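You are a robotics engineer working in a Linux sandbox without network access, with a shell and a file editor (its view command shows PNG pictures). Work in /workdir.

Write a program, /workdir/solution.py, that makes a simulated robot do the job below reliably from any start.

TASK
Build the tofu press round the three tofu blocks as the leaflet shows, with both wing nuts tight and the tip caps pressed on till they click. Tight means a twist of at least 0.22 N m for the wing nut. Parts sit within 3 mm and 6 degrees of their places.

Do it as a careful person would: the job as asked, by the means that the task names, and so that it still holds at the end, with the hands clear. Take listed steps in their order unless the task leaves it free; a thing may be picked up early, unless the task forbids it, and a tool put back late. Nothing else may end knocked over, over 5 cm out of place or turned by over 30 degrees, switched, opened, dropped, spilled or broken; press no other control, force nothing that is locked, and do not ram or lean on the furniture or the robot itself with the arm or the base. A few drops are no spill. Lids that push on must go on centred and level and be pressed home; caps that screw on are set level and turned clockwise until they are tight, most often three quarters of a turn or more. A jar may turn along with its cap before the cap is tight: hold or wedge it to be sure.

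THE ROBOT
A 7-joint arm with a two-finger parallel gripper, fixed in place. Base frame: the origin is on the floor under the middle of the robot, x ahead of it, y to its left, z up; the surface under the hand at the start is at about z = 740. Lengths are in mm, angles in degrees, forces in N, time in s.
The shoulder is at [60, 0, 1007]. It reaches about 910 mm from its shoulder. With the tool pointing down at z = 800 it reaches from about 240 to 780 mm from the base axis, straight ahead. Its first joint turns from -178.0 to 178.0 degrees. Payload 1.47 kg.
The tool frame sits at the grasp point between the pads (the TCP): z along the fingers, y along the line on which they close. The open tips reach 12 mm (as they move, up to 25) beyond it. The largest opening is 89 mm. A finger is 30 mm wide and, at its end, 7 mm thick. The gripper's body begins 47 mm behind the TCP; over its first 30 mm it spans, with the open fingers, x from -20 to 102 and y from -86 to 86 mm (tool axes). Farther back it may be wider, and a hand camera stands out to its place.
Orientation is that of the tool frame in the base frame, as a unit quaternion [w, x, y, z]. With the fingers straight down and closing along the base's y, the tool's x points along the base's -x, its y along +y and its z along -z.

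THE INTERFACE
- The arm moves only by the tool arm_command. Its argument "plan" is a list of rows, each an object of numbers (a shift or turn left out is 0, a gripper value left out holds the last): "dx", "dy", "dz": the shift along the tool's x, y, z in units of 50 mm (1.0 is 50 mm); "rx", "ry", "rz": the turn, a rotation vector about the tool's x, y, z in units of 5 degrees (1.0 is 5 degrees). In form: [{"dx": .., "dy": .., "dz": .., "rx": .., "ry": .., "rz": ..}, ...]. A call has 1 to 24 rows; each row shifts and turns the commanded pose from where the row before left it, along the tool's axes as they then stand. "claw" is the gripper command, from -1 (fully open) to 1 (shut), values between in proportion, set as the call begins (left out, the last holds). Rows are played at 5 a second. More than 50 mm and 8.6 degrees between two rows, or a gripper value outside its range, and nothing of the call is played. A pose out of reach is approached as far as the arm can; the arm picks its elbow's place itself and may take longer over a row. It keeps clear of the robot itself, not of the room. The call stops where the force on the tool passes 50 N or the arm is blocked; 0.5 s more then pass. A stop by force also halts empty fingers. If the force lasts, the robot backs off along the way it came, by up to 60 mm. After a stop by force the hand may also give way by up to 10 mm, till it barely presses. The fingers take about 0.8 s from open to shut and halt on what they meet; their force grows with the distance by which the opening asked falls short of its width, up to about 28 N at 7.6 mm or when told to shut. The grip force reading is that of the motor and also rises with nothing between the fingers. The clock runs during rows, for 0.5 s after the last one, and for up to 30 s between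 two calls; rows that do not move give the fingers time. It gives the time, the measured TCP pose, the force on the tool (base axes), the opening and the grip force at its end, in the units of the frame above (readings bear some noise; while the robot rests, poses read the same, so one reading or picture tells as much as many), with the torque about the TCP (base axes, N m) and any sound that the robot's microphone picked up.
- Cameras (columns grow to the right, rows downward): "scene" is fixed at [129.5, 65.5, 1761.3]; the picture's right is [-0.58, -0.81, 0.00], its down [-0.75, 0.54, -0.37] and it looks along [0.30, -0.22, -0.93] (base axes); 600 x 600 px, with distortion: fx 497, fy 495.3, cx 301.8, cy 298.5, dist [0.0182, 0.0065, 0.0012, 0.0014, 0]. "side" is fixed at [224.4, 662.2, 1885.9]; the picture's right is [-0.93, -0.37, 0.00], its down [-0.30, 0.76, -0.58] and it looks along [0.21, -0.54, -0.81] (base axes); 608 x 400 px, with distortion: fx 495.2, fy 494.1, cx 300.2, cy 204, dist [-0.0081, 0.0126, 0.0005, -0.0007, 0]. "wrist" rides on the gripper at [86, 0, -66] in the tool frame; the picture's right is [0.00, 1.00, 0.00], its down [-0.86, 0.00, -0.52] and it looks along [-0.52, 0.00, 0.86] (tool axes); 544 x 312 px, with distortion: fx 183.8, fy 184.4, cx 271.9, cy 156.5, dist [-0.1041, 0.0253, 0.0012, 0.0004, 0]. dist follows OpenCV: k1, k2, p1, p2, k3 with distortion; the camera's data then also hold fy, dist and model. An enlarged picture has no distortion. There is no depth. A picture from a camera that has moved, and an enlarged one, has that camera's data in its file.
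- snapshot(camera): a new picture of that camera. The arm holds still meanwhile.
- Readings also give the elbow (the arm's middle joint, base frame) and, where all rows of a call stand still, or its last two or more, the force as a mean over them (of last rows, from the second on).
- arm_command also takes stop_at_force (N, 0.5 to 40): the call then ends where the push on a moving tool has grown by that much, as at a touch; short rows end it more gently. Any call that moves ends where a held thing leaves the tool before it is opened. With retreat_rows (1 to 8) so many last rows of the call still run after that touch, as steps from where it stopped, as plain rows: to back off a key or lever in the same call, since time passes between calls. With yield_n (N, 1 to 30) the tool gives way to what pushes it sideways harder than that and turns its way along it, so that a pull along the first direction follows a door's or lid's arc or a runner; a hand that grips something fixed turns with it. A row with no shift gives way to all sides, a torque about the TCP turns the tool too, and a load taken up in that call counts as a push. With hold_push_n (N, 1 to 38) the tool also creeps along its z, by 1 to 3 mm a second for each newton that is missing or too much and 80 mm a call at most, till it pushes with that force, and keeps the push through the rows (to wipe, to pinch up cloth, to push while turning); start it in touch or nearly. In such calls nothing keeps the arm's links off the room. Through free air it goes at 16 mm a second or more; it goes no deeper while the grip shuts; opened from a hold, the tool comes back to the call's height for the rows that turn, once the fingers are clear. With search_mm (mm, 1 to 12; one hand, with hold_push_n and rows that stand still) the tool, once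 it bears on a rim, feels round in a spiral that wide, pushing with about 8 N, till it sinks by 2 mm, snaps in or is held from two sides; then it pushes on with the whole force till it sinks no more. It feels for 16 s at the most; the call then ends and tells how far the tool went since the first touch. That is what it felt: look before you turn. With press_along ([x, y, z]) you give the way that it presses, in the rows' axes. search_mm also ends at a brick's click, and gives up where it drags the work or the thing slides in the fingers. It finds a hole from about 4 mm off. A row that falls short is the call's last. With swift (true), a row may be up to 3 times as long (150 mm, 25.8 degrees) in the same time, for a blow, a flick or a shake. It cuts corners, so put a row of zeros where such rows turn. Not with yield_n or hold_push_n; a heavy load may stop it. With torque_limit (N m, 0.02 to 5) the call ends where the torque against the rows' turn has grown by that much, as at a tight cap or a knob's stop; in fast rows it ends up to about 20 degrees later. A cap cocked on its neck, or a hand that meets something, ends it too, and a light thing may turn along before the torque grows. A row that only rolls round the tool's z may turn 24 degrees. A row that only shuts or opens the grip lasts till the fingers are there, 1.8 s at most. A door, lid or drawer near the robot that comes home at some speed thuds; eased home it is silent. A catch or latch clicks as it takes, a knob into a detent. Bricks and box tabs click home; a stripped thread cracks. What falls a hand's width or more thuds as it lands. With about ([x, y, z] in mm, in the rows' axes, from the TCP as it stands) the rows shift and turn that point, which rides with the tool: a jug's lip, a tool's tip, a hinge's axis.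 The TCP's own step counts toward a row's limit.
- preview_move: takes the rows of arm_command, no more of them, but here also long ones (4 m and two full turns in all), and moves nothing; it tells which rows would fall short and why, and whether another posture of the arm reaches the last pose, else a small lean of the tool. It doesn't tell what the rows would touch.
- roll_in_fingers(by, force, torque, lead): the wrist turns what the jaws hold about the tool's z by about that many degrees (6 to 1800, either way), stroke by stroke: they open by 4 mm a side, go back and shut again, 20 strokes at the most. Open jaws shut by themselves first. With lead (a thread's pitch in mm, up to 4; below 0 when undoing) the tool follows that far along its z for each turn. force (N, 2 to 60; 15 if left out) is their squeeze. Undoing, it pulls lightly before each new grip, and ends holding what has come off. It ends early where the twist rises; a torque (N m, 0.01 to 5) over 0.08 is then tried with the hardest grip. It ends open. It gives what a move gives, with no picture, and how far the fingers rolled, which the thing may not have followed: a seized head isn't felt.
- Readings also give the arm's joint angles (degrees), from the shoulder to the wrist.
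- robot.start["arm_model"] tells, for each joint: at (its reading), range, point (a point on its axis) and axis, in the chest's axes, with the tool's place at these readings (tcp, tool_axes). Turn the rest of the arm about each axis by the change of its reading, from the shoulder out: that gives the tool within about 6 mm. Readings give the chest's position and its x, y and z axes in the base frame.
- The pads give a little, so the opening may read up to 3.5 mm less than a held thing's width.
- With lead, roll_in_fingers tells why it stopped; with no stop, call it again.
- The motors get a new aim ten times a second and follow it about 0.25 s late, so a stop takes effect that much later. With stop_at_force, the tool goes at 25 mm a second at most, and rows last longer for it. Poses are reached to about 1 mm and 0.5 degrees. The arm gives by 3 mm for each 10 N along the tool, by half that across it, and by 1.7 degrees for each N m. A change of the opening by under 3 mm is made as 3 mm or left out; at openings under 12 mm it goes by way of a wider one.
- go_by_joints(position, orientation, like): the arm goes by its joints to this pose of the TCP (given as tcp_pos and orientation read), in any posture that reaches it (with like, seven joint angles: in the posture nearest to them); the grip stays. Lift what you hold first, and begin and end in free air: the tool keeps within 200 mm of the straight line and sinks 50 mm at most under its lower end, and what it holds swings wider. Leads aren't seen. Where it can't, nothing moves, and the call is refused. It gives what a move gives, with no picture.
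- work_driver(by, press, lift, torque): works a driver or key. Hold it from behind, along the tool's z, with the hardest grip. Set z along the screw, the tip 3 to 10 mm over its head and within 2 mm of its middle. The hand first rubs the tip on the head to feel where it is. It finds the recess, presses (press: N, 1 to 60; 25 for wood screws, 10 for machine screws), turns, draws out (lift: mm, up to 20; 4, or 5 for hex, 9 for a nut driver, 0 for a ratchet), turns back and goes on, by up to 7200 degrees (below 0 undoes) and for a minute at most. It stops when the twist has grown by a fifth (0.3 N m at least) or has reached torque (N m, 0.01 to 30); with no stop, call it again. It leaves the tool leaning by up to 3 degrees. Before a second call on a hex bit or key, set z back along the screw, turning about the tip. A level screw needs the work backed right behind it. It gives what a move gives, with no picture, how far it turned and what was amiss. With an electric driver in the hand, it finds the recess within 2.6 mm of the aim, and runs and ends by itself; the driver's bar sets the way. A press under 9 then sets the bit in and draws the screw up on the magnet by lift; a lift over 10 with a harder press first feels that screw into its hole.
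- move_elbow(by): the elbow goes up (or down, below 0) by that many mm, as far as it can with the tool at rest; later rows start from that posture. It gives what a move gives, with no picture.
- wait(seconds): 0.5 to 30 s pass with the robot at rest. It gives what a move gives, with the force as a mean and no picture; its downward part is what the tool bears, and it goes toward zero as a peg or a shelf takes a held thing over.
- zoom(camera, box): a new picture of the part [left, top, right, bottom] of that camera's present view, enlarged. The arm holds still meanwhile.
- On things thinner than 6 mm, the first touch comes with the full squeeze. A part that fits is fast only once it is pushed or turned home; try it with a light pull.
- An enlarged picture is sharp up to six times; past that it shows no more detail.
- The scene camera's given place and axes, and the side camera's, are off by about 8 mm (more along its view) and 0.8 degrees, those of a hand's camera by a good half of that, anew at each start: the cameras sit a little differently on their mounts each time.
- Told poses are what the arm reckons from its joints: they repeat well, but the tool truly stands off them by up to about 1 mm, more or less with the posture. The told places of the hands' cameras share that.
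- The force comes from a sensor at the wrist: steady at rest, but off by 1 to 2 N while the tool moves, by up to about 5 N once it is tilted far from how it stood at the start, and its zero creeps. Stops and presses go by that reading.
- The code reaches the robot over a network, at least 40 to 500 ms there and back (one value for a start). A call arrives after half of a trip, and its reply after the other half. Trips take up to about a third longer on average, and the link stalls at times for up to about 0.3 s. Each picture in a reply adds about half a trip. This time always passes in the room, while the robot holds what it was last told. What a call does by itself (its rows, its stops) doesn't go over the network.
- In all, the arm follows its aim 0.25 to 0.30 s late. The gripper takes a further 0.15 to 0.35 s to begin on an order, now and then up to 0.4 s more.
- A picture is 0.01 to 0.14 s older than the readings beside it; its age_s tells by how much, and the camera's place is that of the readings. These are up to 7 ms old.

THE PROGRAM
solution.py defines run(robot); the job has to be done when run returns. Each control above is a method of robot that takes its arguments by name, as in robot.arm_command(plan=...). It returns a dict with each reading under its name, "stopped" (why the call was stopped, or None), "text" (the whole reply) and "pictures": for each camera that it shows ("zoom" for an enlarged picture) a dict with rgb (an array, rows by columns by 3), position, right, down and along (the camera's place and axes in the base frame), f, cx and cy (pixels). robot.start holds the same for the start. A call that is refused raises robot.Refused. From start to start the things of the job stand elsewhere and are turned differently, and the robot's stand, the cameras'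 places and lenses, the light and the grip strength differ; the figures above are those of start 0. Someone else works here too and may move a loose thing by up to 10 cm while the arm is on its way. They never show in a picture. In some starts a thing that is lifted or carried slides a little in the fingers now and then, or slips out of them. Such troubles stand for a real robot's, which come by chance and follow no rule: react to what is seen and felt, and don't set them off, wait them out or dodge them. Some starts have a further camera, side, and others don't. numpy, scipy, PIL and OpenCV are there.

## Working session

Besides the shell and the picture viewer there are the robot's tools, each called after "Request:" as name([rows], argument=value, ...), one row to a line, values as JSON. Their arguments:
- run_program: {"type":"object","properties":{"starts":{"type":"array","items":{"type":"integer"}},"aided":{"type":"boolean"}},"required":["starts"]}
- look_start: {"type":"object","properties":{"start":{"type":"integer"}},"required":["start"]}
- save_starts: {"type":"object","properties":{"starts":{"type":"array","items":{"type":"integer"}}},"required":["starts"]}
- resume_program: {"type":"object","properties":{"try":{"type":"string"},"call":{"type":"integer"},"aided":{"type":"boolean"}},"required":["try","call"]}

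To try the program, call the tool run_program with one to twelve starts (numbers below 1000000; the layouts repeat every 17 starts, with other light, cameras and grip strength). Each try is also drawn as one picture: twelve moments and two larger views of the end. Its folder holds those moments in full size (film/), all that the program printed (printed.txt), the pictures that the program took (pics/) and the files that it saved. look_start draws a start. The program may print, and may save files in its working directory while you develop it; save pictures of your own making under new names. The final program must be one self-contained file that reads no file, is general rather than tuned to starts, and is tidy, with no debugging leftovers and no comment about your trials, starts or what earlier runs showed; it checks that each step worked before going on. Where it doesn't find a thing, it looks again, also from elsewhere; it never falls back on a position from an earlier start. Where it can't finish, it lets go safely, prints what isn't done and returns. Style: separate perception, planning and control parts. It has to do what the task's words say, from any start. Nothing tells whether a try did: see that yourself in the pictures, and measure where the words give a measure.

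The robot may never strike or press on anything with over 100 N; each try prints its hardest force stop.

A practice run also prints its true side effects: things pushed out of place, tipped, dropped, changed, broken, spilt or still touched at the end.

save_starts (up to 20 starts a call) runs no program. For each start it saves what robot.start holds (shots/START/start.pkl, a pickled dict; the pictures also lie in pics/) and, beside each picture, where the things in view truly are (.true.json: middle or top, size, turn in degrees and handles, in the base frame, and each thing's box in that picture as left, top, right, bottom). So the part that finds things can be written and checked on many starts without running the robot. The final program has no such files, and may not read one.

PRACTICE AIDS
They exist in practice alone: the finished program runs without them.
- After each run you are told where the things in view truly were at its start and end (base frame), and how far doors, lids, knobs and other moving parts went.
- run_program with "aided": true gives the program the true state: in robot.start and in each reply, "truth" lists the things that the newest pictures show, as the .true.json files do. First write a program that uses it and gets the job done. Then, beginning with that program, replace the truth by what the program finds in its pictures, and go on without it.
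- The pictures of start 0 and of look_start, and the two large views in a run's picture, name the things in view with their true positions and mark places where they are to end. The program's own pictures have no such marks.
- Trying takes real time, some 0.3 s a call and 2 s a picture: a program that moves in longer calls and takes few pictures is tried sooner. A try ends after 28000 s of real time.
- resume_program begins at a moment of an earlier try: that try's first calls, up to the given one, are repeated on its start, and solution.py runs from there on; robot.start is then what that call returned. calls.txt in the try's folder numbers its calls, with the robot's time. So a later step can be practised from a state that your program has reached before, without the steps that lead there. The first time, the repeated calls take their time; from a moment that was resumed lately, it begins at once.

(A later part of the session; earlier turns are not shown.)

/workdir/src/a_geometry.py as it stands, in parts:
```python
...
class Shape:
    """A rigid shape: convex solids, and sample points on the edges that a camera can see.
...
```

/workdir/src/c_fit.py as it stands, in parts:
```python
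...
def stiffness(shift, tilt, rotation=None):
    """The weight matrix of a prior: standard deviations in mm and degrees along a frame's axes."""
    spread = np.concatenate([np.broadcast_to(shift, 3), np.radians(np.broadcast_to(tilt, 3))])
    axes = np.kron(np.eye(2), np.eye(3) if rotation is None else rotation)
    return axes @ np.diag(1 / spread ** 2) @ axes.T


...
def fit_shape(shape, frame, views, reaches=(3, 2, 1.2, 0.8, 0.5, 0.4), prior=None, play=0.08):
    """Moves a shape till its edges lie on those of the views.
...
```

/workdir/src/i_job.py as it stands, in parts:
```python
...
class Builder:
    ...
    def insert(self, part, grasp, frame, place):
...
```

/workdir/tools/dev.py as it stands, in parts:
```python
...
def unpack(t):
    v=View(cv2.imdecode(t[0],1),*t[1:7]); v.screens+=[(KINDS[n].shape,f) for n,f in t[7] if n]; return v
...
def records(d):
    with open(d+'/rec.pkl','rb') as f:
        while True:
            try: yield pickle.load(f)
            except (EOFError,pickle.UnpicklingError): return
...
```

```bash
cd /workdir && cat src/e_plan.py src/f_grasp.py
```

```text
from d_detect import *  # BUILD-DROP

# ======================================================================================
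# Planning: the arm's reach, the room that the hand needs, viewpoints and ways
# ======================================================================================


class Kinematics:
    """The arm's geometry. Postures keep the elbow straight above the arm's line."""

    FREE = [0, 1, 3, 4, 5, 6]
    FARTHEST_BACK, ELBOW_BEND, LEAST_WRIST_BEND = -34.0, (37.0, 172.0), 10.0

    def __init__(self, start):
        model = start["arm_model"]
        chest = pose(start["chest position"], np.transpose(start["chest axes"]))
        self.at = np.array(model["at"], float)
        self.low, self.high = (np.array(model["range"], float) + [6, -6]).T
        self.low[1], (self.low[3], self.high[3]) = self.FARTHEST_BACK, self.ELBOW_BEND
        self.points = apply(chest, model["point"])
        self.axes = unit(np.array(model["axis"]) @ chest[:3, :3].T)
        self.tool = chest @ pose(model["tcp"], Rotation.from_matrix(np.transpose(model["tool_axes"])).as_matrix())
        self.shoulder = self.points[0]
        self.twists = np.zeros((7, 4, 4))
        for twist, point, axis in zip(self.twists, self.points, self.axes):
            twist[:3, :3] = np.cross(np.eye(3), axis)
            twist[:3, 3] = np.cross(point, axis)
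        wrist = apply(inverse(self.tool), self.points[5])
        self.wrist_aside, self.wrist_behind = np.linalg.norm(wrist[:2]), -wrist[2]
        self.spans = [np.linalg.norm(self.forward(bend * np.eye(7)[3])[1][5] - self.shoulder) for bend in self.ELBOW_BEND]

    def forward(self, joints):
        """The tool's pose, and each joint's point and axis."""
        angles = np.radians(joints - self.at)[:, None, None]
        steps = np.eye(4) + np.sin(angles) * self.twists + (1 - np.cos(angles)) * (self.twists @ self.twists)
        links = np.array(list(itertools.accumulate(steps, np.matmul)))
        return (links[-1] @ self.tool, np.einsum("nij,nj->ni", links[:, :3, :3], self.points) + links[:, :3, 3],
                np.einsum("nij,nj->ni", links[:, :3, :3], self.axes))

    def outward(self, point):
        """The level direction from the shoulder to a point."""
        return unit((point - self.shoulder) * [1, 1, 0])

    def to_wrist(self, tools):
        return tools[..., :3, 3] - self.wrist_behind * tools[..., :3, 2] - self.shoulder

    def may_reach(self, tools):
        """A quick test for one pose or many: whether the wrist is neither too near nor too far."""
        wrist = self.to_wrist(tools)
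        aside = np.linalg.norm(np.cross(wrist, tools[..., :3, 2]), axis=-1)
        straight = np.hypot((wrist * tools[..., :3, 2]).sum(-1), aside - self.wrist_aside)
        return (straight < self.spans[0]) & (straight > self.spans[1]) & (np.linalg.norm(wrist[..., :2], axis=-1) > 190)

    def solve(self, goal):
        """The joint angles for a pose of the tool, or None if it is out of easy reach."""
        if not self.may_reach(goal):
            return None
        bearing = heading(self.to_wrist(goal))
        upright = turn_between(goal[:3, 2], -Z) @ goal[:3, 0]
        joints = np.array([bearing, 0, 0, 110, 0, 70, wrap(bearing - heading(upright))], float)
        for _ in range(30):
            tool, points, axes = self.forward(joints)
            error = np.concatenate([goal[:3, 3] - tool[:3, 3],
                                    200 * cv2.Rodrigues(goal[:3, :3] @ tool[:3, :3].T)[0].ravel()])
            if np.linalg.norm(error) < 0.3:
                joints = wrap(joints)
                easy = abs(joints[5]) > self.LEAST_WRIST_BEND and abs(joints[4]) < 110
                return joints if easy and (joints > self.low).all() and (joints < self.high).all() else None
            jacobian = np.hstack([np.cross(axes, tool[:3, 3] - points), 200 * axes])[self.FREE]
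            step = np.degrees(np.linalg.solve(jacobian @ jacobian.T + 30 * np.eye(6), jacobian @ error))
            joints[self.FREE] += step * min(1.0, 25 / np.abs(step).max())
        return None

    def balls(self, joints):
        """Centres of the balls that cover the wrist, and of those that cover the forearm."""
        tool, points, _ = self.forward(joints)
        return (tool[:3, 3] - np.outer((185, 225, 265), tool[:3, 2]),
                points[5] + np.outer((0, 0.2, 0.4, 0.7), points[3] - points[5]))


@dataclass(eq=False)
class Part:
    """One part: where it was last seen, and its place in the press once it is built in."""

    kind: Kind
    frame: np.ndarray
    place: np.ndarray = None


class World:
    """What is known to stand on the table."""

    def __init__(self, kinematics, table):
        self.kinematics, self.table = kinematics, table
        self.base = None
        self.mats, self.fixtures, self.parts = [], [], []
        self.column = Shape(40).rod(0, 0, 72, -400, 70), pose(kinematics.shoulder)

    def set_base(self, frame):
        for part in self.parts:
            if part.place is not None:
                part.frame = frame @ inverse(self.base) @ part.frame
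        self.base = frame

    def things(self, without=None):
        """Shapes and poses of the base and the parts."""
        found = [(part.kind.shape, part.frame) for part in self.parts if part is not without]
        return found + ([(BASE.shape, self.base)] if self.base is not None else [])

    def loose(self, kind):
        return [part for part in self.parts if part.kind is kind and part.place is None]

    def missing(self, kind):
        return len(kind.places) - sum(part.kind is kind for part in self.parts)

    def obstacles(self, without=None):
        return self.things(without) + self.mats + self.fixtures + [self.column]

    def ground(self, points):
        """The height of the table or mat under points."""
        height = np.full(np.shape(points)[:-1], self.table)
        for shape, frame in self.mats:
            inside = (np.abs(apply(inverse(frame), points)[..., :2]) < shape.corners.max(0)[:2]).all(-1)
            height = np.where(inside, self.table + MAT_THICKNESS, height)
        return height

    def rested(self, kind, frame):
        """A measured pose, set exactly on the ground if it lies flat there."""
        drop = frame[2, 3] - kind.below(frame) - self.ground(frame[:3, 3])
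        return shifted(frame, -drop * Z) if gap(kind.levelled(frame), frame)[1] < 0.5 and abs(drop) < 2.5 else frame

    def spots(self, centre, radius, step, heights=(0,)):
        """Points in a circle, at some heights above the table, where things may stand."""
        axis = np.arange(-radius, radius + 1, step)
        points = grid(axis, axis, heights)
        points = points[np.linalg.norm(points[:, :2], axis=1) <= radius] + [centre[0], centre[1], self.table]
        return points[np.linalg.norm((points - self.kinematics.shoulder)[:, :2], axis=1) > 160]


class Relief:
    """A height map of all that stands on the table (but for one part), grown by a margin."""

    HALF_SIZE, WRIST_RADIUS, ARM_RADIUS = 1150, 47.0, 62.0

    def __init__(self, world, margin, without=None):
        self.world, self.obstacles, self.cell = world, world.obstacles(without), max(1.0, margin / 3)
        axis = np.arange(-self.HALF_SIZE, self.HALF_SIZE, self.cell) + self.cell / 2
        self.heights = np.full((len(axis), len(axis)), world.table + margin, np.float32)
        for shape, frame in self.obstacles:
            corners = apply(frame, shape.corners)
            window = tuple(slice(*np.searchsorted(axis, [v.min() - 1.4 * margin, v.max() + 1.4 * margin]))
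                           for v in corners.T[:2])
            x, y = np.float32(axis[window[0], None]), np.float32(axis[window[1]])
            for normals, offsets in shape.solids:
                normals = normals @ frame[:3, :3].T
                top, bottom = np.inf, -np.inf
                for (a, b, c), d in zip((normals + 1e-5 * Z).tolist(), (offsets + margin + normals @ frame[:3, 3]).tolist()):
                    height = (d - a * x) / c - b * y / c
                    top, bottom = (np.minimum(top, height), bottom) if c > 0 else (top, np.maximum(bottom, height))
                self.heights[window] = np.maximum(self.heights[window], np.where(top > bottom, top, 0))

    def clears(self, frames, points):
        """Whether points that are given in a frame (or in each of many frames) all lie above the relief."""
        x, y, z = np.moveaxis(np.float32(frames[..., :3, :3] @ points.T + frames[..., :3, 3:]), -2, 0)
        i, j = (np.clip((v + self.HALF_SIZE) / self.cell, 0, len(self.heights) - 1).astype(int) for v in (x, y))
        return (z > self.heights[i, j]).all(-1)

    def clears_arm(self, joints):
        groups = zip(self.world.kinematics.balls(joints), (self.WRIST_RADIUS, self.ARM_RADIUS))
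        return not any(balls[:, 2].min() < self.world.table + radius + 10
                       or any(shape.touches(apply(inverse(frame), balls), radius) for shape, frame in self.obstacles)
                       for balls, radius in groups)

    def reaches(self, tool):
        """Whether the arm has a posture for a pose that keeps it clear."""
        joints = self.world.kinematics.solve(tool)
        return joints is not None and self.clears_arm(joints)


def pointing_down(yaw):
    """The tool's axes with the fingers straight down and the camera toward a heading."""
    return turn(Z, yaw) @ np.diag([1.0, -1.0, -1.0])


def leaning(bearing, tilt):
    """The direction that leans from straight up toward a heading."""
    return turn(Z, bearing) @ turn(Y, tilt) @ Z


def plan_view(world, target, distance, wish, rolls=(0, 40, -40, 80, -80, 120, -120), unlike=(), subject=None):
    """A tool pose from which the camera sees a point, from about the wished direction, or None."""
    sight = CAMERA_MOUNT[:3, :3] @ unit([0, -0.3, 1])
    bearing = heading(world.kinematics.outward(target))
    others = [leaning(a, tilt) for tilt in (12, 24, 36, 48) for a in range(0, 360, 30)]
    relief = Relief(world, 25)
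    for direction in [wish] + sorted(others, key=lambda d: angle_between(d, wish)):
        eye = target + distance * direction
        if any(angle_between(direction, d) < 22 for d in unlike):
            continue
        if subject and any(shape.hides(apply(inverse(frame), eye), apply(inverse(frame), [target + 15 * direction]), 3)[0]
                           for shape, frame in world.things(subject) + world.fixtures):
            continue
        for roll in rolls:
            axes = pointing_down(bearing + roll)
            axes = turn_between(axes @ sight, -direction) @ axes
            tool = pose(eye - axes @ CAMERA_MOUNT[:3, 3], axes)
            if relief.clears(tool, gripper_shape(WIDEST).skin) and relief.reaches(tool):
                return tool
    return None


def plan_way(world, joints, goal, opening, load=None, part=None):
    """Poses and postures that lead by joint moves to a goal, as low as is clear; None if there are none.

    The load is the pose in the tool frame of a part that is carried.
    """
    kinematics, tight, wide = world.kinematics, Relief(world, 2, part), Relief(world, 20, part)
    start, end = kinematics.forward(joints)[0], kinematics.solve(goal)
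    body = np.vstack([gripper_shape(opening).hull] + ([apply(load, part.kind.shape.hull)] if part else []))

    def raised(tool, height):
        for inward in (0, 25, 60, 120, -40):
            lifted = shifted(tool, (height - tool[2, 3]) * Z - inward * kinematics.outward(tool[:3, 3]))
            posture = kinematics.solve(lifted)
            if posture is not None:
                return [(lifted, posture)]
        return []

    def is_clear(a, b):
        for share in spaced(0, 1, 1 / (np.abs((b - a) * [9, 9, 9, 7, 4, 4, 2]).max() / 12 + 1))[1:-1]:
            posture = a + share * (b - a)
            tool = kinematics.forward(posture)[0]
            away = min(np.abs(apply(tool - other, gripper_shape(opening).corners)).max() for other in (start, goal))
            if away > 12 and not ((wide if away > 70 else tight).clears(tool, body) and wide.clears_arm(posture)):
                return False
        return True

    if end is None:
        return None
    for height in world.table + np.array([0, 130, 170, 210, 250, 300, 360, 430]):
        way = [step for tool in (start, goal) if height > tool[2, 3] + 10 for step in raised(tool, height)]
        way.append((goal, end))
        postures = [joints] + [posture for _, posture in way]
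        if all(is_clear(a, b) for a, b in zip(postures, postures[1:])):
            return way
    return None
from e_plan import *  # BUILD-DROP

# ======================================================================================
# Planning: how to take a part so that it can be built in, or at least be put down better
# ======================================================================================

SPREADS, RELEASE, LIFT = (14.0, 7.0), 9.0, 25.0


@dataclass(eq=False)
class Grasp:
    """A part's pose in the tool frame, the width between the fingers, and how poor the hold is."""

    load: np.ndarray
    width: float
    cost: float = 0.0

    def standoff(self, kind):
        """How far the tool has to back off till the part is out from between the fingers."""
        points = apply(self.load, kind.shape.skin)
        return tip_depth(self.width) + 10 - points[np.abs(points[:, 0]) < PAD_HALF_WIDTH + 4, 2].min(initial=15)


@functools.lru_cache(maxsize=None)
def grasps_of(kind):
    """All grasps that put enough of the pads on a part."""
    found = []
    for rank, hold in enumerate(kind.holds):
        options = []
        for pitch in {a + b for a in range(0, 360, 90) for b in (0, 5, 10, 15, 20, 30, 45, 60, 70, 75, 80, 85)}:
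            approach = turn(hold.axis, pitch) @ np.roll(hold.axis, 1)
            axes = np.column_stack([np.cross(hold.axis, approach), hold.axis, approach])
            face = hold.face @ axes
            for offset, depth in itertools.product({s * o for o in hold.offsets for s in (-1, 1)}, hold.depths):
                strip = face[np.abs(face[:, 0] - offset) < PAD_HALF_WIDTH - 2]
                if len(strip):
                    tip = strip[:, 2].min() + depth
                    patch = strip[(strip[:, 2] < tip) & (strip[:, 2] > tip - PAD_LENGTH)]
                    options.append((patch, depth, pose((-offset, 0, tip_depth(hold.width) - tip), axes.T)))
        most = max(len(option[0]) for option in options)
        for patch, depth, load in options:
            if len(patch) >= min(0.35 * most, 30) and not gripper_shape(hold.width + 4).touches(apply(load, kind.shape.skin), 1):
                cost = 2 * rank + 2 * (1 - len(patch) / most) + 8 / depth + abs(patch[:, 0].mean()) / 25
                found.append(Grasp(load, hold.width, cost + abs(patch[:, 0].mean() + load[0, 3]) / 8))
    return found


def alike(kind, frame, spins):
    """The poses that are as good as the given one."""
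    return frame @ _turns_alike(kind, spins)


@functools.lru_cache(maxsize=None)
def _turns_alike(kind, spins):
    return np.array([twin @ pose(rotation=turn(Z, a)) for twin in kind.twins() for a in range(0, 180, 15 if spins else 180)])


class GraspPlanner:
    """Plans the handling of one part in the world as it stands."""

    def __init__(self, world, part, margin=1.0):
        self.world, self.part, self.kind = world, part, part.kind
        self.relief = Relief(world, margin, part)

    def _costs(self, tools, width):
        """For each tool pose, a cost for leaning and for a twisted wrist; infinite where it is clearly out."""
        tilt = np.degrees(np.arccos(np.clip(-tools[:, 2, 2], -1, 1)))
        outward = self.world.kinematics.outward(tools[:, :3, 3])
        twist = np.arccos(np.clip((outward * unit(np.cross(Z, tools[:, :3, 1]))).sum(1), -1, 1))
        possible = (tilt < 92) & self.world.kinematics.may_reach(tools)
        possible[possible] = self.relief.clears(tools[possible], gripper_shape(width).corners)
        return np.where(possible, tilt / 15 + (twist / 2.2) ** 4 / 3, np.inf)

    def _has_room(self, tool, width, opening):
        """Whether the hand can come to a pose along its fingers and work them there."""
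        steps = ((0, width), (0, opening), (10, opening), (22, opening), (35, opening))
        return all(self.relief.clears(tool @ pose(-back * Z), gripper_shape(at).hull) for back, at in steps)

    def _reaches(self, tool, rise):
        return all(self.relief.reaches(at) for at in (shifted(tool, rise * Z), tool, tool @ pose(-35 * Z)))

    def _put(self, grasp, frames, rise):
        """The best of some poses at which the held part can be set down, or None."""
        tools = np.reshape(frames, (-1, 4, 4)) @ inverse(grasp.load)
        roomy = (i for i in by_cost(self._costs(tools, grasp.width))
                 if self._has_room(tools[i], grasp.width, grasp.width + RELEASE))
        return next((frames[i] for i in itertools.islice(roomy, 12) if self._reaches(tools[i], rise)), None)

    def insertion(self, grasp, place):
        """The pose at which the held part goes into its place in the press, or None."""
        kind, goal = self.kind, self.world.base @ place
        frames = (self._put(grasp, alike(kind, shifted(goal, height * Z), kind.on_post), kind.entry + 4 - height)
                  for height in kind.slides)
        return next((frame for frame in frames if frame is not None), None)

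    def _spots(self):
        """A few roomy spots on the mats, in easy reach."""
        world, radius = self.world, self.kind.radius
        room = MAT.shape.bounds[1] - min(radius, 60) - 3
        spots = np.vstack([apply(frame, grid(spaced(-room[0], room[0], 15), spaced(-room[1], room[1], 15), [5]))
                           for _, frame in world.mats])
        clearance = np.min([shape.distance(apply(inverse(frame), spots + 5 * Z))
                            for shape, frame in world.things(self.part) + world.fixtures], 0)
        reach = np.linalg.norm((spots - world.kinematics.shoulder)[:, :2], axis=1)
        chosen = []
        for i in np.argsort(0.1 * np.abs(reach - 540) - np.minimum(clearance, 75)):
            if clearance[i] > min(radius, 40) and all(np.linalg.norm(spots[i] - other) > 70 for other in chosen):
                chosen.append(spots[i])
        return chosen[:6]

    def staging(self, grasp, rest):
        """A pose on a free spot from which the held part settles with the given direction up, or None."""
        kind, frames = self.kind, []
        for up in kind.ups(rest):
            level = turn_between(up, Z)
            closing = level @ grasp.load[1, :3]
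            if abs(closing[2]) > 0.4 or (level @ grasp.load[2, :3])[2] > 0.4:
                continue
            tipping = np.arctan2((kind.shape.corners @ level.T @ np.cross(Z, closing)).max(), kind.below(level))
            for share in (0, 0.5, -0.5, 1, -1):
                rotation = turn(closing, share * min(0.55 * np.degrees(tipping), 22)) @ level
                frame = pose(kind.below(rotation) * Z, rotation)
                tool = frame @ inverse(grasp.load)
                if (apply(tool, gripper_shape(grasp.width).corners)[:, 2].min() > 1.2
                        and apply(tool, -185 * Z)[2] > Relief.WRIST_RADIUS + 3):
                    frames += [pose(spot, turn(Z, yaw)) @ frame for spot in self._spots for yaw in range(0, 360, 30)]
                    break
        return self._put(grasp, frames, 25)

    def _approaches(self, skews):
        """The tool poses for all grasps, each also askew by pairs of angles; their grasps' indices and costs."""
        grasps, found = grasps_of(self.kind), []
        holds, widths = np.array([inverse(grasp.load) for grasp in grasps]), np.array([grasp.width for grasp in grasps])
        starts = alike(self.kind, self.kind.squared(self.part.frame), self.kind.round)
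        for start, width, (tip, spin) in itertools.product(starts, np.unique(widths), skews):
            chosen = np.flatnonzero(widths == width)
            tools = start @ holds[chosen]
            pivots = tools[:, :3, 3] + 18 * tools[:, :3, 2]
            tools[:, :3, :3] = turn(Z, spin) @ turn(np.cross(Z, tools[0, :3, 1]), tip) @ tools[:, :3, :3]
            tools[:, :3, 3] = pivots - 18 * tools[:, :3, 2]
            costs = self._costs(tools, width) + [grasps[i].cost for i in chosen] + abs(tip) / 3 + abs(spin) / 6
            found.append([values[np.isfinite(costs)] for values in (tools, chosen, costs)])
        return [np.concatenate(values) for values in zip(*found)]

    def _search(self, approaches, spread, rest, put):
        """The best approach whose grasp lets the part be put down with the given direction up."""
        kind, grasps, (tools, chosen, costs) = self.kind, grasps_of(self.kind), approaches
        axes = np.array([grasp.load[:3, :3] for grasp in grasps])
        tilt = np.degrees(np.arccos(np.clip(-axes[:, 2] @ kind.ups(rest).T, -1, 1))).min(1)
        costs = costs + np.where((tilt < 112) & (np.abs(axes[:, 1] @ rest) < 0.3), tilt / 12, np.inf)[chosen]
        put, tries = functools.lru_cache(maxsize=None)(put), 0
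        for i in by_cost(costs)[:4000]:
            tool, grasp = tools[i], grasps[chosen[i]]
            points = apply(inverse(tool) @ self.part.frame, kind.shape.skin)
            between = (np.abs(points[:, 0]) < PAD_HALF_WIDTH + 2) & (points[:, 2] < tip_depth(grasp.width) + 1)
            opening = min(WIDEST, 2 * np.abs(points[between, 1]).max(initial=grasp.width / 2) + spread)
            if self._has_room(tool, grasp.width, opening + 2) and put(grasp) is not None:
                if self._reaches(tool, LIFT):
                    return tool, grasp, opening
                tries += 1
                if tries > 200:
                    break
        return None

    def pick(self, place):
        """A tool pose, grasp and opening with which the part can be built in, or else be set down more handily.

        Where the fingers can't come square to it, they may tip or spin it a little as they close.
        """
        kind = self.kind
        puts = [(Z, functools.partial(self.insertion, place=place))]
        puts += [(rest, functools.partial(self.staging, rest=rest)) for rest in kind.rests[:kind.resting(self.part.frame) + 1]]
        angles = [side * angle for angle in (8, 14, 20, 25) for side in (-1, 1)]
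        for skews in ([(0, 0)], [(angle, 0) for angle in angles] + [(0, angle) for angle in angles if kind.radius < 40]):
            approaches = self._approaches(skews)
            for (rest, put), spread in itertools.product(puts, SPREADS):
                plan = self._search(approaches, spread, rest, put)
                if plan:
                    return plan
        return None

    def wrench(self):
        """A tool pose that has the wings of a nut between the fingers, and how far it can turn clockwise from there."""
        frame, width = self.part.frame, self.kind.holds[0].width
        position = frame[:3, 3] + (tip_depth(width) - 4) * Z
        bearing = heading(self.world.kinematics.outward(position))
        for last in bearing - np.array([90, 120, 60, 150, 30]):
            angle = (heading(frame[:3, 0]) + 90 - last - 10) % 180 + 10
            tools = [pose(position, pointing_down(yaw)) for yaw in np.linspace(last, last + max(angle, 180), 13)]
            if all(self._has_room(tool, width, width + 14) for tool in tools) and all(map(self.relief.reaches, tools[::6])):
                return pose(position, pointing_down(last + angle)), angle
        return None

    def push(self):
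        """A tool pose that has the shut fingers' tips on top of the part, or None."""
        frame = self.part.frame
        top = frame[:3, 3] + (self.kind.shape.bounds[1, 2] + tip_depth(0)) * Z
        tools = np.array([pose(top, pointing_down(heading(self.world.base[:3, 0]) + yaw)) for yaw in range(0, 360, 30)])
        return next((tools[i] for i in by_cost(self._costs(tools, 0))
                     if self._has_room(tools[i], 0, 0) and self._reaches(tools[i], LIFT)), None)


def by_cost(costs):
    """The indices of the finite costs, the least first."""
    return np.argsort(costs, kind="stable")[:np.isfinite(costs).sum()]
```

Request:
resume_program(try="015_start22", call=125)

```text
start 22: the program ran to its end; ended at 352 s after 95 calls; force stops 0; side effects: none; picture: runs/016_start22/film.png
truly, at the start (base frame, mm): tofu press base middle [533.0, -25.0, 815.0], turned 127.0 degrees; drain plate middle [488.0, -255.0, 755.0], turned -90.0 degrees; tofu block middle [607.0, -230.0, 771.0], turned -179.0 degrees; tofu block middle [624.0, -318.0, 769.0], turned 129.0 degrees; tofu block middle [506.0, -372.0, 771.0], turned -43.0 degrees; long wall middle [538.0, 309.0, 780.0], turned -95.0 degrees; short wall middle [419.0, 320.0, 780.0], turned -95.0 degrees; long wall middle [598.0, 303.0, 780.0], turned -95.0 degrees; short wall middle [479.0, 314.0, 780.0], turned -95.0 degrees; press block middle [411.0, -412.0, 766.0], turned -56.0 degrees; cross bar middle [359.0, 326.0, 764.0], turned -95.0 degrees; nylon washer middle [368.0, -213.0, 754.0], turned 143.0 degrees; nylon washer middle [289.0, -326.0, 751.0], turned -114.0 degrees; wing nut middle [316.0, -234.0, 760.0], turned -40.0 degrees; tip cap middle [430.0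, -247.0, 758.0], turned 85.0 degrees; wing nut middle [391.0, -289.0, 760.0], turned -10.0 degrees
truly, at the end (base frame, mm): tofu press base middle [533.0, -25.0, 815.0], turned 127.0 degrees; drain plate middle [533.0, -24.0, 761.0], turned -53.0 degrees; tofu block middle [607.0, -230.0, 771.0], turned -179.0 degrees; tofu block middle [624.0, -318.0, 769.0], turned 129.0 degrees; tofu block middle [508.0, -373.0, 771.0], turned -44.0 degrees; long wall middle [538.0, 309.0, 780.0], turned -95.0 degrees; short wall middle [419.0, 320.0, 780.0], turned -95.0 degrees; long wall middle [598.0, 303.0, 780.0], turned -95.0 degrees; short wall middle [479.0, 314.0, 780.0], turned -95.0 degrees; press block middle [411.0, -412.0, 766.0], turned -56.0 degrees; cross bar middle [359.0, 326.0, 764.0], turned -95.0 degrees; nylon washer middle [368.0, -213.0, 754.0], turned 143.0 degrees; nylon washer middle [289.0, -326.0, 751.0], turned -114.0 degrees; wing nut middle [316.0, -234.0, 760.0], turned -40.0 degrees; tip cap middle [430.0, -247.0, 758.0], turned 85.0 degrees; wing nut middle [391.0, -289.0, 760.0], turned -10.0 degrees
50 [(1, 0.0, 0.9, 0.7), (2, 2.1, 1.6, 1.0), (2.5, 2.4, 1.3, 1.0), (3, 2.8, 2.1, 1.7), (3.5, 3.1, 1.9, 1.6), (4, 3.1, 2.1, 1.8), (4.5, 3.5, 2.7, 2.3), (5, 3.1, 4.6, 2.2), (5.5, 4.9, 1.7, 1.7), (6, 5.2, 1.3, 2.3)]
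31 [(1, 0.6, 1.0, 0.7), (2, 2.7, 7.7, 1.8)]
real 159 cpu 6 calls 220
```

```bash
cd /workdir && sed "s/'//g" runs/016_start22/log.txt | cut -c1-150 | sed -n 1,120p | awk '{ $5=""; print }' | cut -c1-140
```

```text
#126 go_ t208 [413.2,-331.4,859.1]  T0.07 w88.5 g0.1
#127 wai t209 [413.2,-331.5,859.1]  T0.07 w88.5 g0.2
#129 go_ t212 [503.3,-324.5,895.9]  T0.02 w88.5 g0.1
#130 wai t214 [503.4,-325.0,896.2]  T0.01 w88.5 g0.1
inspect tofu block 0.55  -371.8 771.2 y136.4 t0.0) moved 0.6
plan tofu block (504.3  784.2 y-43.6 t10.0v) load[ 0. 0. 12.69] w50 open64 0.2s
#132 arm1 {claw: -0.44}  [503.4,-325.0,896.2] F[0.06,-0.27,-0.21] T0.01 w64.4 g0.0
#133 go_ t218 [499.3,-365.2,826.5]  T0.03 w64.4 g0.1
#134 wai t220 [499.2,-365.2,826.6]  T0.02 w64.4 g0.1
glance d[0.14 0.05 0.  r[ 0. -0.01 0.09]
#136 arm8 {stop_at_force: 5}  [502.7,-369.1,790.2] F[0.1,-0.2,-0.2] T0.02 w64.4 g0.1
#137 arm6 {stop_at_force: 5}  [503.9,-369.2,784.3] F[-0.24,-0.23,-0.31] T0.03 w64.4 g0.1
#138 arm1 {claw: -0.1}  [503.8,-369.7,784.3] F[-0.23,-0.37,-0.54] T0.02 w50.0 g0.9
#139 wai t228 [503.9,-369.7,784.3]  T0.03 w49.7 g0.7
#140 arm1 {claw: -0.22}  [504.0,-369.9,784.5] F[-0.2,-0.3,-0.38] T0.03 w53.5 g0.0
#141 arm1 {claw: -0.08}  [503.9,-369.8,784.5] F[-0.22,-0.23,-0.07] T0.03 w47.9 g1.6
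#142 wai t232 [503.9,-369.8,784.5]  T0.03 w47.9 g1.0
#143 arm1 {claw: -0.22}  [503.9,-369.8,784.5] F[-0.2,-0.3,-0.15] T0.02 w53.9 g0.1
#144 arm1 {claw: -0.07}  [503.9,-369.8,784.7] F[-0.34,-0.22,0.05] T0.03 w47.6 g1.3
#145 wai t237 [503.9,-369.8,784.7]  T0.02 w47.6 g1.0
#146 arm1 {claw: -0.22}  [503.9,-369.8,784.7] F[-0.21,-0.31,-0.09] T0.02 w53.5 g0.0
#147 arm1 {claw: -0.06}  [504.0,-369.8,785.0] F[-0.27,-0.24,0.0] T0.02 w47.2 g2.1
#148 wai t241 [504.0,-369.8,785.0]  T0.02 w47.2 g1.7
#149 arm1 {claw: -0.22}  [504.2,-369.7,783.9] F[-0.34,-0.16,0.16] T0.04 w53.9 g0.1
#150 arm1 {claw: -0.05}  [504.3,-369.8,784.4] F[-0.3,-0.26,0.0] T0.03 w46.9 g1.9
#151 wai t246 [504.3,-369.8,784.4]  T0.04 w46.9 g1.6
#152 arm1 {claw: -0.22}  [504.2,-369.8,784.3] F[-0.12,-0.37,-0.09] T0.02 w53.5 g0.0
#153 arm1 {claw: -0.04}  [504.3,-370.1,784.8] F[-0.27,-0.23,0.09] T0.03 w46.9 g2.1
#154 wai t250 [504.2,-370.1,784.8]  T0.02 w46.5 g1.8
#155 arm1 {claw: -0.22}  [503.9,-369.8,784.3] F[-0.04,-0.38,0.02] T0.02 w54.2 g0.2
#156 arm1 {claw: -0.02}  [504.1,-369.9,785.0] F[-0.23,-0.3,0.19] T0.03 w46.5 g2.7
#157 wai t254 [504.1,-369.9,785.0]  T0.05 w46.5 g2.3
#158 arm1 {claw: -0.22}  [504.2,-369.9,784.0] F[-0.18,-0.26,0.25] T0.03 w54.2 g0.1
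#159 arm1 {claw: -0.01}  [504.3,-370.0,784.1] F[-0.22,-0.21,-0.05] T0.01 w46.9 g4.6 STOP stopped in row 1: the held thing left the tool; the
#160 wai t259 [504.3,-370.0,784.2]  T0.02 w45.8 g2.2
#161 arm1 {claw: -0.22}  [504.3,-370.0,784.2] F[-0.14,-0.29,-0.39] T0.02 w53.5 g0.0
#162 arm1 {claw: -0.0}  [504.5,-369.8,782.6] F[-0.25,-0.15,0.22] T0.03 w45.1 g1.7 STOP stopped in row 1: the held thing left the tool; the c
#163 wai t265 [504.5,-369.8,782.6]  T0.02 w45.1 g1.7
#164 arm1 {claw: -0.22}  [504.5,-370.1,783.9] F[-0.18,-0.17,-0.51] T0.02 w53.9 g0.1
#165 arm1 {claw: 0.01}  [504.6,-370.1,784.2] F[-0.27,-0.06,-0.23] T0.02 w44.8 g1.3
#166 wai t270 [504.6,-370.1,784.2]  T0.03 w44.8 g2.3
#167 arm1 {claw: -0.22}  [504.5,-370.1,784.0] F[-0.11,-0.22,-0.19] T0.02 w53.5 g0.0
#168 arm1 {claw: -0.4}  [504.6,-370.1,784.2] F[-0.25,-0.1,-0.44] T0.01 w61.6 g0.1
#169 arm5 t275 [497.1,-363.4,843.0]  T0.03 w61.6 g0.0
SETBACK x   
#170 go_ t277 [413.1,-331.8,859.1]  T0.06 w61.6 g0.1
#171 arm1 {claw: -1.0}  [413.2,-331.7,858.9] F[-0.35,-0.47,-0.98] T0.07 w88.9 g0.0
#172 wai t280 [413.2,-331.7,858.9]  T0.05 w88.9 g0.0
#174 go_ t284 [502.9,-325.0,896.2]  T0.02 w88.9 g0.0
#175 wai t286 [503.1,-324.9,896.5]  T0.01 w88.9 g0.0
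inspect tofu block 0.35  -372.9 769.9 y136.9 t4.0) moved 5.1
#177 go_ t288 [453.6,-376.5,894.4]  T0.04 w88.9 g0.1
#178 wai t290 [453.3,-376.7,894.2]  T0.04 w88.9 g0.1
#180 go_ t293 [454.6,-286.9,861.7]  T0.04 w88.9 g0.0
#181 wai t295 [454.7,-287.3,861.7]  T0.05 w88.9 g0.0
inspect tofu block 0.32  -372.1 769.6 y136.7 t2.8) moved 4.6
#183 go_ t298 [540.7,-225.1,1110.7]  T0.02 w88.9 g0.1
#184 wai t299 [540.5,-225.5,1110.2]  T0.04 w88.9 g0.0
#189 go_ t305 [350.8,-329.2,1106.6]  T0.04 w88.9 g0.1
#190 wai t307 [351.0,-329.1,1106.5]  T0.04 w88.9 g0.1
#195 go_ t312 [367.7,-432.0,1109.9]  T0.04 w88.9 g0.1
#196 wai t313 [367.8,-432.0,1110.1]  T0.05 w88.9 g0.0
find tofu block (506.9  771.1 y136.7 t0.0)0.52 2s
collect [ 505.8 -371.69] 
#201 go_ t320 [414.4,-332.5,858.6]  T0.03 w88.9 g0.1
#202 wai t322 [414.4,-332.7,858.5]  T0.05 w88.9 g0.1
#204 go_ t325 [504.8,-325.5,896.6]  T0.01 w88.9 g0.0
#205 wai t326 [504.4,-325.6,896.3]  T0.0 w88.9 g0.0
inspect tofu block 0.36  -372.3 769.9 y136.5 t2.8) moved 3.7
find tofu block (507.5  769.9 y-43.5 t2.8)0.37 0s
plan tofu block (507.1  782.3 y46.5 t2.8v) load[ 0. 0. 12.4] w31 open45 0.2s
#207 arm1 {claw: -0.01}  [504.4,-325.6,896.3] F[0.04,-0.19,-0.19] T0.01 w44.8 g0.1
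#208 go_ t332 [505.9,-374.9,823.5]  T0.02 w44.8 g0.0
#209 wai t334 [505.8,-374.8,823.4]  T0.03 w44.8 g0.1
glance d[ 0.09 -0.05  r[-0. 0.01 0.09]
#211 arm8 {stop_at_force: 5}  [507.2,-372.9,788.6] F[0.1,-0.5,-0.3] T0.03 w44.8 g0.0
#212 arm6 {stop_at_force: 5}  [507.3,-372.6,782.6] F[-0.11,-0.47,-0.39] T0.02 w44.8 g0.1
#213 arm1 {claw: 0.32}  [507.3,-372.7,782.7] F[-0.06,-0.56,-0.34] T0.02 w30.4 g1.0
#214 wai t342 [507.3,-372.7,782.7]  T0.02 w30.4 g0.7
#215 arm1 {claw: 0.21}  [507.3,-372.7,782.7] F[-0.04,-0.62,-0.37] T0.03 w35.3 g0.0
#216 arm1 {claw: 0.35}  [507.4,-372.7,782.8] F[-0.07,-0.64,-0.33] T0.03 w28.3 g7.7
#217 wai t346 [507.3,-372.7,782.8]  T0.03 w29.0 g1.8
#218 arm1 {claw: 0.21}  [507.3,-372.7,782.8] F[-0.09,-0.63,-0.46] T0.03 w35.3 g0.0
#219 arm1 {claw: 0.03}  [507.4,-372.7,782.8] F[-0.1,-0.63,-0.45] T0.02 w43.0 g0.1
#220 arm5 t351 [504.8,-375.0,842.2]  T0.03 w43.0 g0.1
SETBACK x   
```

```bash
cd /workdir && ls runs/016_start22/pics | head -40; cat tools/montage.py; sed -n 1,5p runs/016_start22/calls.txt; ls runs/016_start22 runs/016_start22/film
```

```text
148_zoom.json
148_zoom.png
152_zoom.json
152_zoom.png
155_zoom.json
155_zoom.png
160_zoom.json
160_zoom.png
202_zoom.json
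202_zoom.png
205_zoom.json
205_zoom.png
209_zoom.json
209_zoom.png
212_zoom.json
212_zoom.png
215_zoom.json
215_zoom.png
216_zoom.json
216_zoom.png
217_zoom.json
217_zoom.png
218_zoom.json
218_zoom.png
222_zoom.json
222_zoom.png
223_zoom.json
223_zoom.png
224_zoom.json
224_zoom.png
225_zoom.json
225_zoom.png
228_zoom.json
228_zoom.png
229_zoom.json
229_zoom.png
230_zoom.json
230_zoom.png
231_zoom.json
231_zoom.png
import sys, cv2, numpy as np
def montage(files, out, cols, w=None, label=True):
    ims=[cv2.imread(f) if isinstance(f,str) else f for f in files]
    if w: ims=[cv2.resize(i,(w,int(i.shape[0]*w/i.shape[1])),interpolation=cv2.INTER_AREA) for i in ims]
    H=max(i.shape[0] for i in ims); W=max(i.shape[1] for i in ims)
    rows=(len(ims)+cols-1)//cols
    o=np.zeros((rows*H,cols*W,3),np.uint8)
    for k,i in enumerate(ims):
        i=i.copy()
        if label and isinstance(files[k],str): cv2.putText(i,'/'.join(files[k].split('/')[-3:]).replace('pics/','').replace('.png',''),(3,12),0,0.4,(0,255,255),1)
        o[k//cols*H:k//cols*H+i.shape[0],k%cols*W:k%cols*W+i.shape[1]]=i
    cv2.imwrite(out,o)
if __name__=='__main__':
    montage(sys.argv[4:],sys.argv[1],int(sys.argv[2]),int(sys.argv[3]) or None)
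1 3.7 s go_by_joints
2 5.1 s wait
3 5.4 s zoom
4 6.0 s zoom
5 6.5 s zoom
runs/016_start22:
calls.txt
film
film.png
log.txt
pics
printed.txt
rec.pkl
solution.py
start.pkl

runs/016_start22/film:
00_0s.png
01_19s.png
02_37s.png
03_56s.png
04_80s.png
05_101s.png
06_156s.png
07_186s.png
08_220s.png
09_259s.png
10_305s.png
11_352s.png
```

```bash
cd /workdir && P=runs/016_start22/pics; python tools/montage.py /tmp/m.png 2 544 $P/152_zoom.png $P/155_zoom.png $P/202_zoom.png $P/205_zoom.png; sed -n '120,128p' runs/016_start22/calls.txt
```

```text
120 198.0 s wait
121 198.3 s zoom
122 201.7 s go_by_joints
123 203.3 s go_by_joints
124 204.7 s wait
125 205.1 s zoom
126 207.7 s go_by_joints
127 209.0 s wait
128 209.4 s zoom
```

View /tmp/m.png

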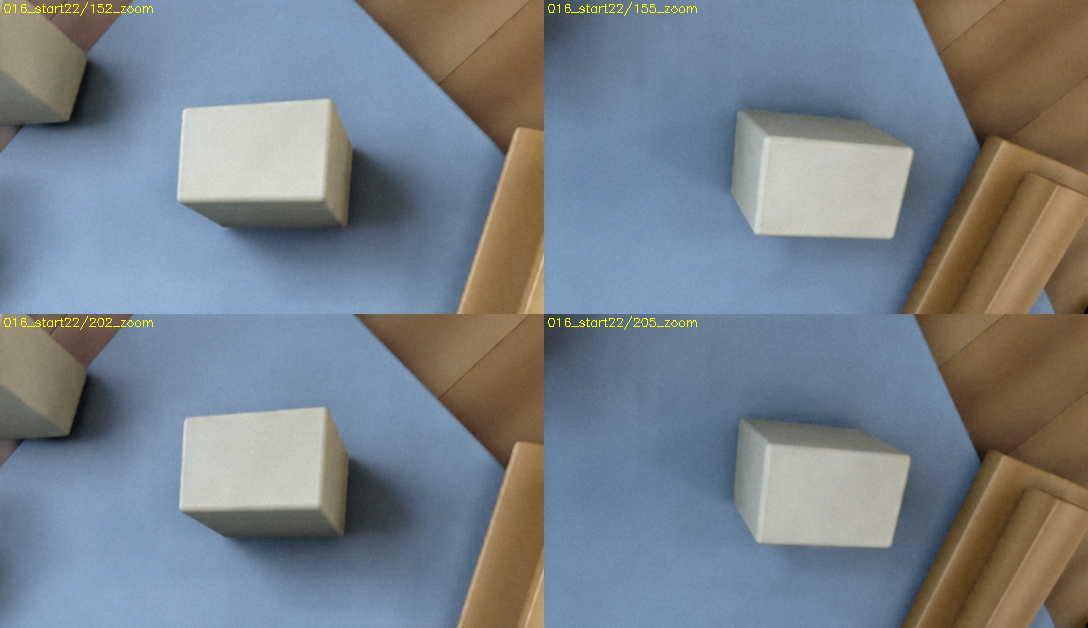

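```bash
cd /workdir && cat > tools/tofusize.py <<'E'
import sys; sys.path.insert(0,'/workdir/tools')
from dev import *
def size(views,frame,s0=(31,50,42)):
    s=np.array(s0,float)
    def sc(s):
        sh=Shape(3).box(-s/2,s/2,1.7); f=fit_shape(sh,frame,views,(2.5,1.5,1,0.6,0.4),(frame,stiffness(5,(0.1,0.1,5)))); return f.edges
    best=sc(s)
    for step in (2,1,0.5,0.25):
        for _ in range(4):
            c=[s+step*d*e for e in np.eye(3) for d in (-1,1)]; v=[sc(x) for x in c]
            if max(v)<=best: break
            best,s=max(v),c[int(np.argmax(v))]
    return s,round(best,2)
if __name__=='__main__':
  for d in sys.argv[1:]:
    for r in records('runs/'+d):
        if r['tag'] in('inspect','examine') and r['kind']=='tofu block' and len(r['views'])>=2:
            print(d,r['tag'],r['call'],*size([unpack(v) for v in r['views'][-2:]],r['frame']))
E
python tools/tofusize.py 016_start22 015_start18 015_start22 015_start28; for r in 015_start18 015_start22 015_start28; do echo $r; awk '/== tofu/{f=1} /== long/{f=0} f' runs/$r/log.txt | grep -E "w(4[0-9]|3[0-9]|2[0-9])\.[0-9] g|==|SETB|examine|held" | sed "s/'//g; s/stop_at_force/sf/; s/\[[^]]*\] F/F/; s/ T[-0-9.]* / /; s/stopped in row//; s/  */ /g" | grep -v "wai\|arm4 t" | cut -c1-100 | head -52; done
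```

```text
016_start22 inspect 131 [31.   50.   41.25] 0.56
016_start22 inspect 182 [31.   48.25 40.75] 0.54
016_start22 inspect 206 [31.25 47.75 39.  ] 0.48
015_start18 inspect 130 [31.25 50.5  40.75] 0.64
015_start18 inspect 148 [31.25 50.25 41.5 ] 0.64
015_start18 examine 185 [31.25 50.5  43.75] 0.57
015_start18 inspect 192 [31.25 50.25 41.5 ] 0.64
015_start18 examine 228 [31.5  50.5  45.25] 0.7
015_start18 inspect 234 [31.25 50.25 41.  ] 0.65
015_start22 inspect 131 [31.  50.  41.5] 0.57
015_start22 inspect 147 [31.   50.   40.75] 0.57
015_start28 inspect 132 [31.  50.  41.5] 0.71
015_start28 inspect 143 [31.   52.5  40.25] 0.13
015_start28 inspect 168 [31.   50.   41.25] 0.71
015_start28 inspect 185 [31.   50.25 41.25] 0.7
015_start28 examine 221 [30.75 51.   43.  ] 0.61
015_start28 inspect 229 [31.   50.25 41.25] 0.7
015_start28 inspect 245 [31.   50.25 41.5 ] 0.71
015_start28 inspect 270 [33.  52.  39.5] 0.01
015_start28 inspect 294 [30.5 50.  42. ] 0.67
015_start28 inspect 312 [30.25 50.25 42.25] 0.67
015_start28 inspect 336 [33.5 52.  45. ] 0.01
015_start28 inspect 360 [29.25 50.25 42.  ] 0.68
015_start28 inspect 376 [30.   50.25 42.  ] 0.69
015_start28 inspect 392 [30.   50.25 42.  ] 0.71
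015_start28 inspect 416 [31.   50.25 41.  ] 0.65
015_start28 inspect 432 [31.  50.  41.5] 0.64
015_start28 inspect 448 [31.   50.   41.25] 0.65
015_start18
== tofu block [0. 0.] call 122 cpu 76
 #139 arm1 {claw: -0.07} t190 F[0.01,-0.14,0.56] w48.0 g0.9 
 SETBACK the fingers missed the tofu block
 #157 arm1 {claw: -0.07} t216 F[-0.06,-0.18,0.54] w47.5 g1.9 
 #158 arm5 t218 F[-0.18,-0.38,-0.28] w47.5 g1.5 
 held tofu block 0.45 d[-0.06 -0.14 -0. ] r[ 0. -0.01 -0. ] 0.0s
 #160 go_ t219 F[0.0,-0.5,-0.3] w47.5 g1.4 
 #161 go_ t222 F[0.1,-0.4,-0.4] w47.5 g1.3 
 #162 go_ t223 F[-0.3,-0.3,-0.2] w47.5 g1.6 
 held tofu block 0.51 d[-0.1 -0.6 -0. ] r[0. 0.06 0. ] 0.0s
 #172 arm24 {sf: 4} t237 F[-0.1,-0.4,-0.2] w47.5 g1.2 
 #173 arm8 {sf: 4} t240 F[0.07,-0.41,0.62] w47.5 g1.8 
 examine tofu block 0.48 0.92 d[ 0.67 0.24 -1.03] a0.2
== tofu block [-33. 0.] call 185 cpu 78
 #199 arm1 {claw: -0.07} t278 F[-0.24,-0.27,0.3] w48.0 g1.2 
 #200 arm5 t280 F[-0.22,-0.34,-0.5] w48.0 g1.0 
 held tofu block 0.43 d[-0.15 -0.07 0.62] r[-0.01 1.34 0.01] 0.4s
 #202 go_ t282 F[0.0,0.0,-0.7] w48.0 g1.3 
 #203 go_ t284 F[-0.2,-0.4,-0.6] w48.0 g0.7 
 #204 go_ t285 F[0.1,-0.5,-0.5] w48.0 g0.2 
 held tofu block 0.47 d[-0.06 -0.26 -0. ] r[-0. -0. 0.] 0.5s
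 #215 arm24 {sf: 4} t300 F[-0.1,-0.3,-0.4] w48.0 g0.8 
 #216 arm8 {sf: 4} t302 F[-0.18,-0.4,-0.33] w48.0 g0.5 
 examine tofu block 0.62 0.86 d[-0.99 -0.46 -0.93] a0.2
== tofu block [33. 0.] call 228 cpu 80
 #241 arm1 {claw: -0.07} t340 F[-0.12,-0.38,0.25] w46.3 g11.3 
 #242 arm5 t340 F[-0.3,-0.1,-0.3] w48.0 g1.0 STOP 2: the held thing left the tool; the commanded pos
 SETBACK 2: the held thing left the tool; the commanded pose is now the measured one
g_control.Setback: 2: the held thing left the tool; the commanded pose is now the measured one
015_start22
== tofu block [0. 0.] call 125 cpu 75
 #138 arm1 {claw: -0.07} t226 F[-0.19,-0.21,-0.09] w47.9 g0.7 
 SETBACK the fingers missed the tofu block
 #154 arm1 {claw: -0.07} t253 F[-0.13,-0.31,-0.13] w46.5 g10.1 
 #155 arm5 t254 F[-0.3,-0.2,-0.8] w48.6 g0.6 STOP 2: the held thing left the tool; the commanded pos
 SETBACK 2: the held thing left the tool; the commanded pose is now the measured one
g_control.Setback: 2: the held thing left the tool; the commanded pose is now the measured one
015_start28
== tofu block [0. 0.] call 126 cpu 87
 SETBACK the tofu block has moved
 #175 arm1 {claw: -0.07} t219 F[0.36,-0.03,0.4] w48.1 g0.8 STOP 1: the held thing left the tool; the
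 SETBACK the fingers missed the tofu block
 #192 arm1 {claw: -0.07} t241 F[0.05,0.05,0.58] w48.1 g1.3 
 #193 arm5 t243 F[0.34,0.13,-0.18] w48.1 g0.8 
 held tofu block 0.36 d[-0.04 -0.02 -0. ] r[-0. 0.03 -0. ] 0.5s
 #195 go_ t244 F[0.0,0.6,-0.7] w48.1 g0.9 
 #196 go_ t246 F[0.2,0.1,-0.4] w48.1 g0.5 
 #197 go_ t247 F[0.1,0.0,-0.3] w48.1 g1.0 
 held tofu block 0.57 d[-0.09 0.47 -0.06] r[ 0.05 1.07 -0.03] 0.0s
 #207 arm24 {sf: 4} t260 F[0.0,0.1,-0.2] w48.1 g0.9 
 #208 arm9 {sf: 4} t263 F[0.1,0.13,-0.22] w48.1 g0.7 
 examine tofu block 0.54 0.84 d[ 0.96 0.08 -0.08] a0.7
== tofu block [-33. 0.] call 221 cpu 94
 #236 arm1 {claw: -0.07} t301 F[0.32,0.07,0.23] w57.7 g0.0 STOP 1: the held thing left the tool; the
 SETBACK the fingers missed the tofu block
 #252 arm1 {claw: -0.07} t322 F[0.21,-0.08,0.24] w48.4 g1.1 
 #253 arm5 t324 F[0.21,0.11,0.52] w48.1 g1.3 
 held tofu block 0.35 d[-6.17 -0.11 6.29] r[-0.05 6.8 0.03] 0.4s
 #255 go_ t326 F[0.2,0.0,-0.4] w48.1 g0.8 
 #256 go_ t328 F[0.3,0.1,-0.1] w47.6 g0.0 [heard=thud]
 #257 go_ t329 F[0.5,0.2,0.0] w47.6 g0.0 
 #258 arm4 {sf: 3} t330 F[0.4,0.2,-0.1] w47.6 g0.0 
 #259 arm8 {sf: 3} t333 F[0.17,0.08,0.18] w47.6 g0.0 
 #301 arm1 {claw: -0.07} t382 F[0.17,0.3,0.37] w48.1 g0.8 
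 SETBACK the fingers missed the tofu block
 #319 arm1 {claw: -0.07} t407 F[0.21,0.12,0.22] w48.4 g1.1 
 #320 arm5 t409 F[0.4,0.21,0.87] w47.6 g0.3 
 held tofu block 0.28 d[ 4.94 0.04 14.61] r[ 0.03 26.67 -0.01] 0.4s
 #322 go_ t411 F[0.4,0.1,-0.3] w47.6 g0.1 
 #323 go_ t413 F[-0.1,-0.7,0.8] w47.6 g0.1 
 #324 go_ t414 F[-0.1,-0.6,0.7] w47.6 g0.1 
 #325 arm5 {sf: 3} t416 F[0.1,-0.3,0.9] w47.6 g0.0 
 #326 arm7 {sf: 3} t418 F[0.09,-0.47,0.62] w47.6 g0.0 
 #367 arm1 {claw: -0.07} t463 F[0.12,0.09,-0.7] w48.1 g0.6 
 SETBACK the fingers missed the tofu block
== tofu block [33. 0.] call 369 cpu 104
 SETBACK the fingers missed the tofu block
 #399 arm1 {claw: -0.07} t506 F[0.24,0.27,0.43] w48.1 g1.4 
 #400 arm5 t508 F[0.39,0.25,-0.5] w48.1 g0.8 
 held tofu block 0.50 d[-0.63 0.29 0.55] r[-0.01 -2.04 -0. ] 0.0s
 #402 go_ t509 F[0.2,0.1,-0.6] w48.1 g1.3 
 #403 go_ t513 F[-0.5,-0.7,0.8] w48.1 g1.1 
 #404 go_ t514 F[-0.6,-0.9,0.8] w48.1 g1.1 
 #405 arm4 {sf: 3} t516 F[-0.5,-1.0,0.9] w48.1 g0.3 
 #406 arm8 {sf: 3} t518 F[-0.62,-0.9,0.63] w48.1 g0.2 
 #423 arm1 {claw: -0.07} t543 F[0.26,0.35,0.51] w50.7 g0.1 STOP 1: the held thing left the tool; the
 SETBACK the fingers missed the tofu block
 SETBACK the fingers missed the tofu block
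 #455 arm1 {claw: -0.07} t587 F[0.35,0.17,0.27] w48.1 g0.8 
 SETBACK the fingers missed the tofu block
```

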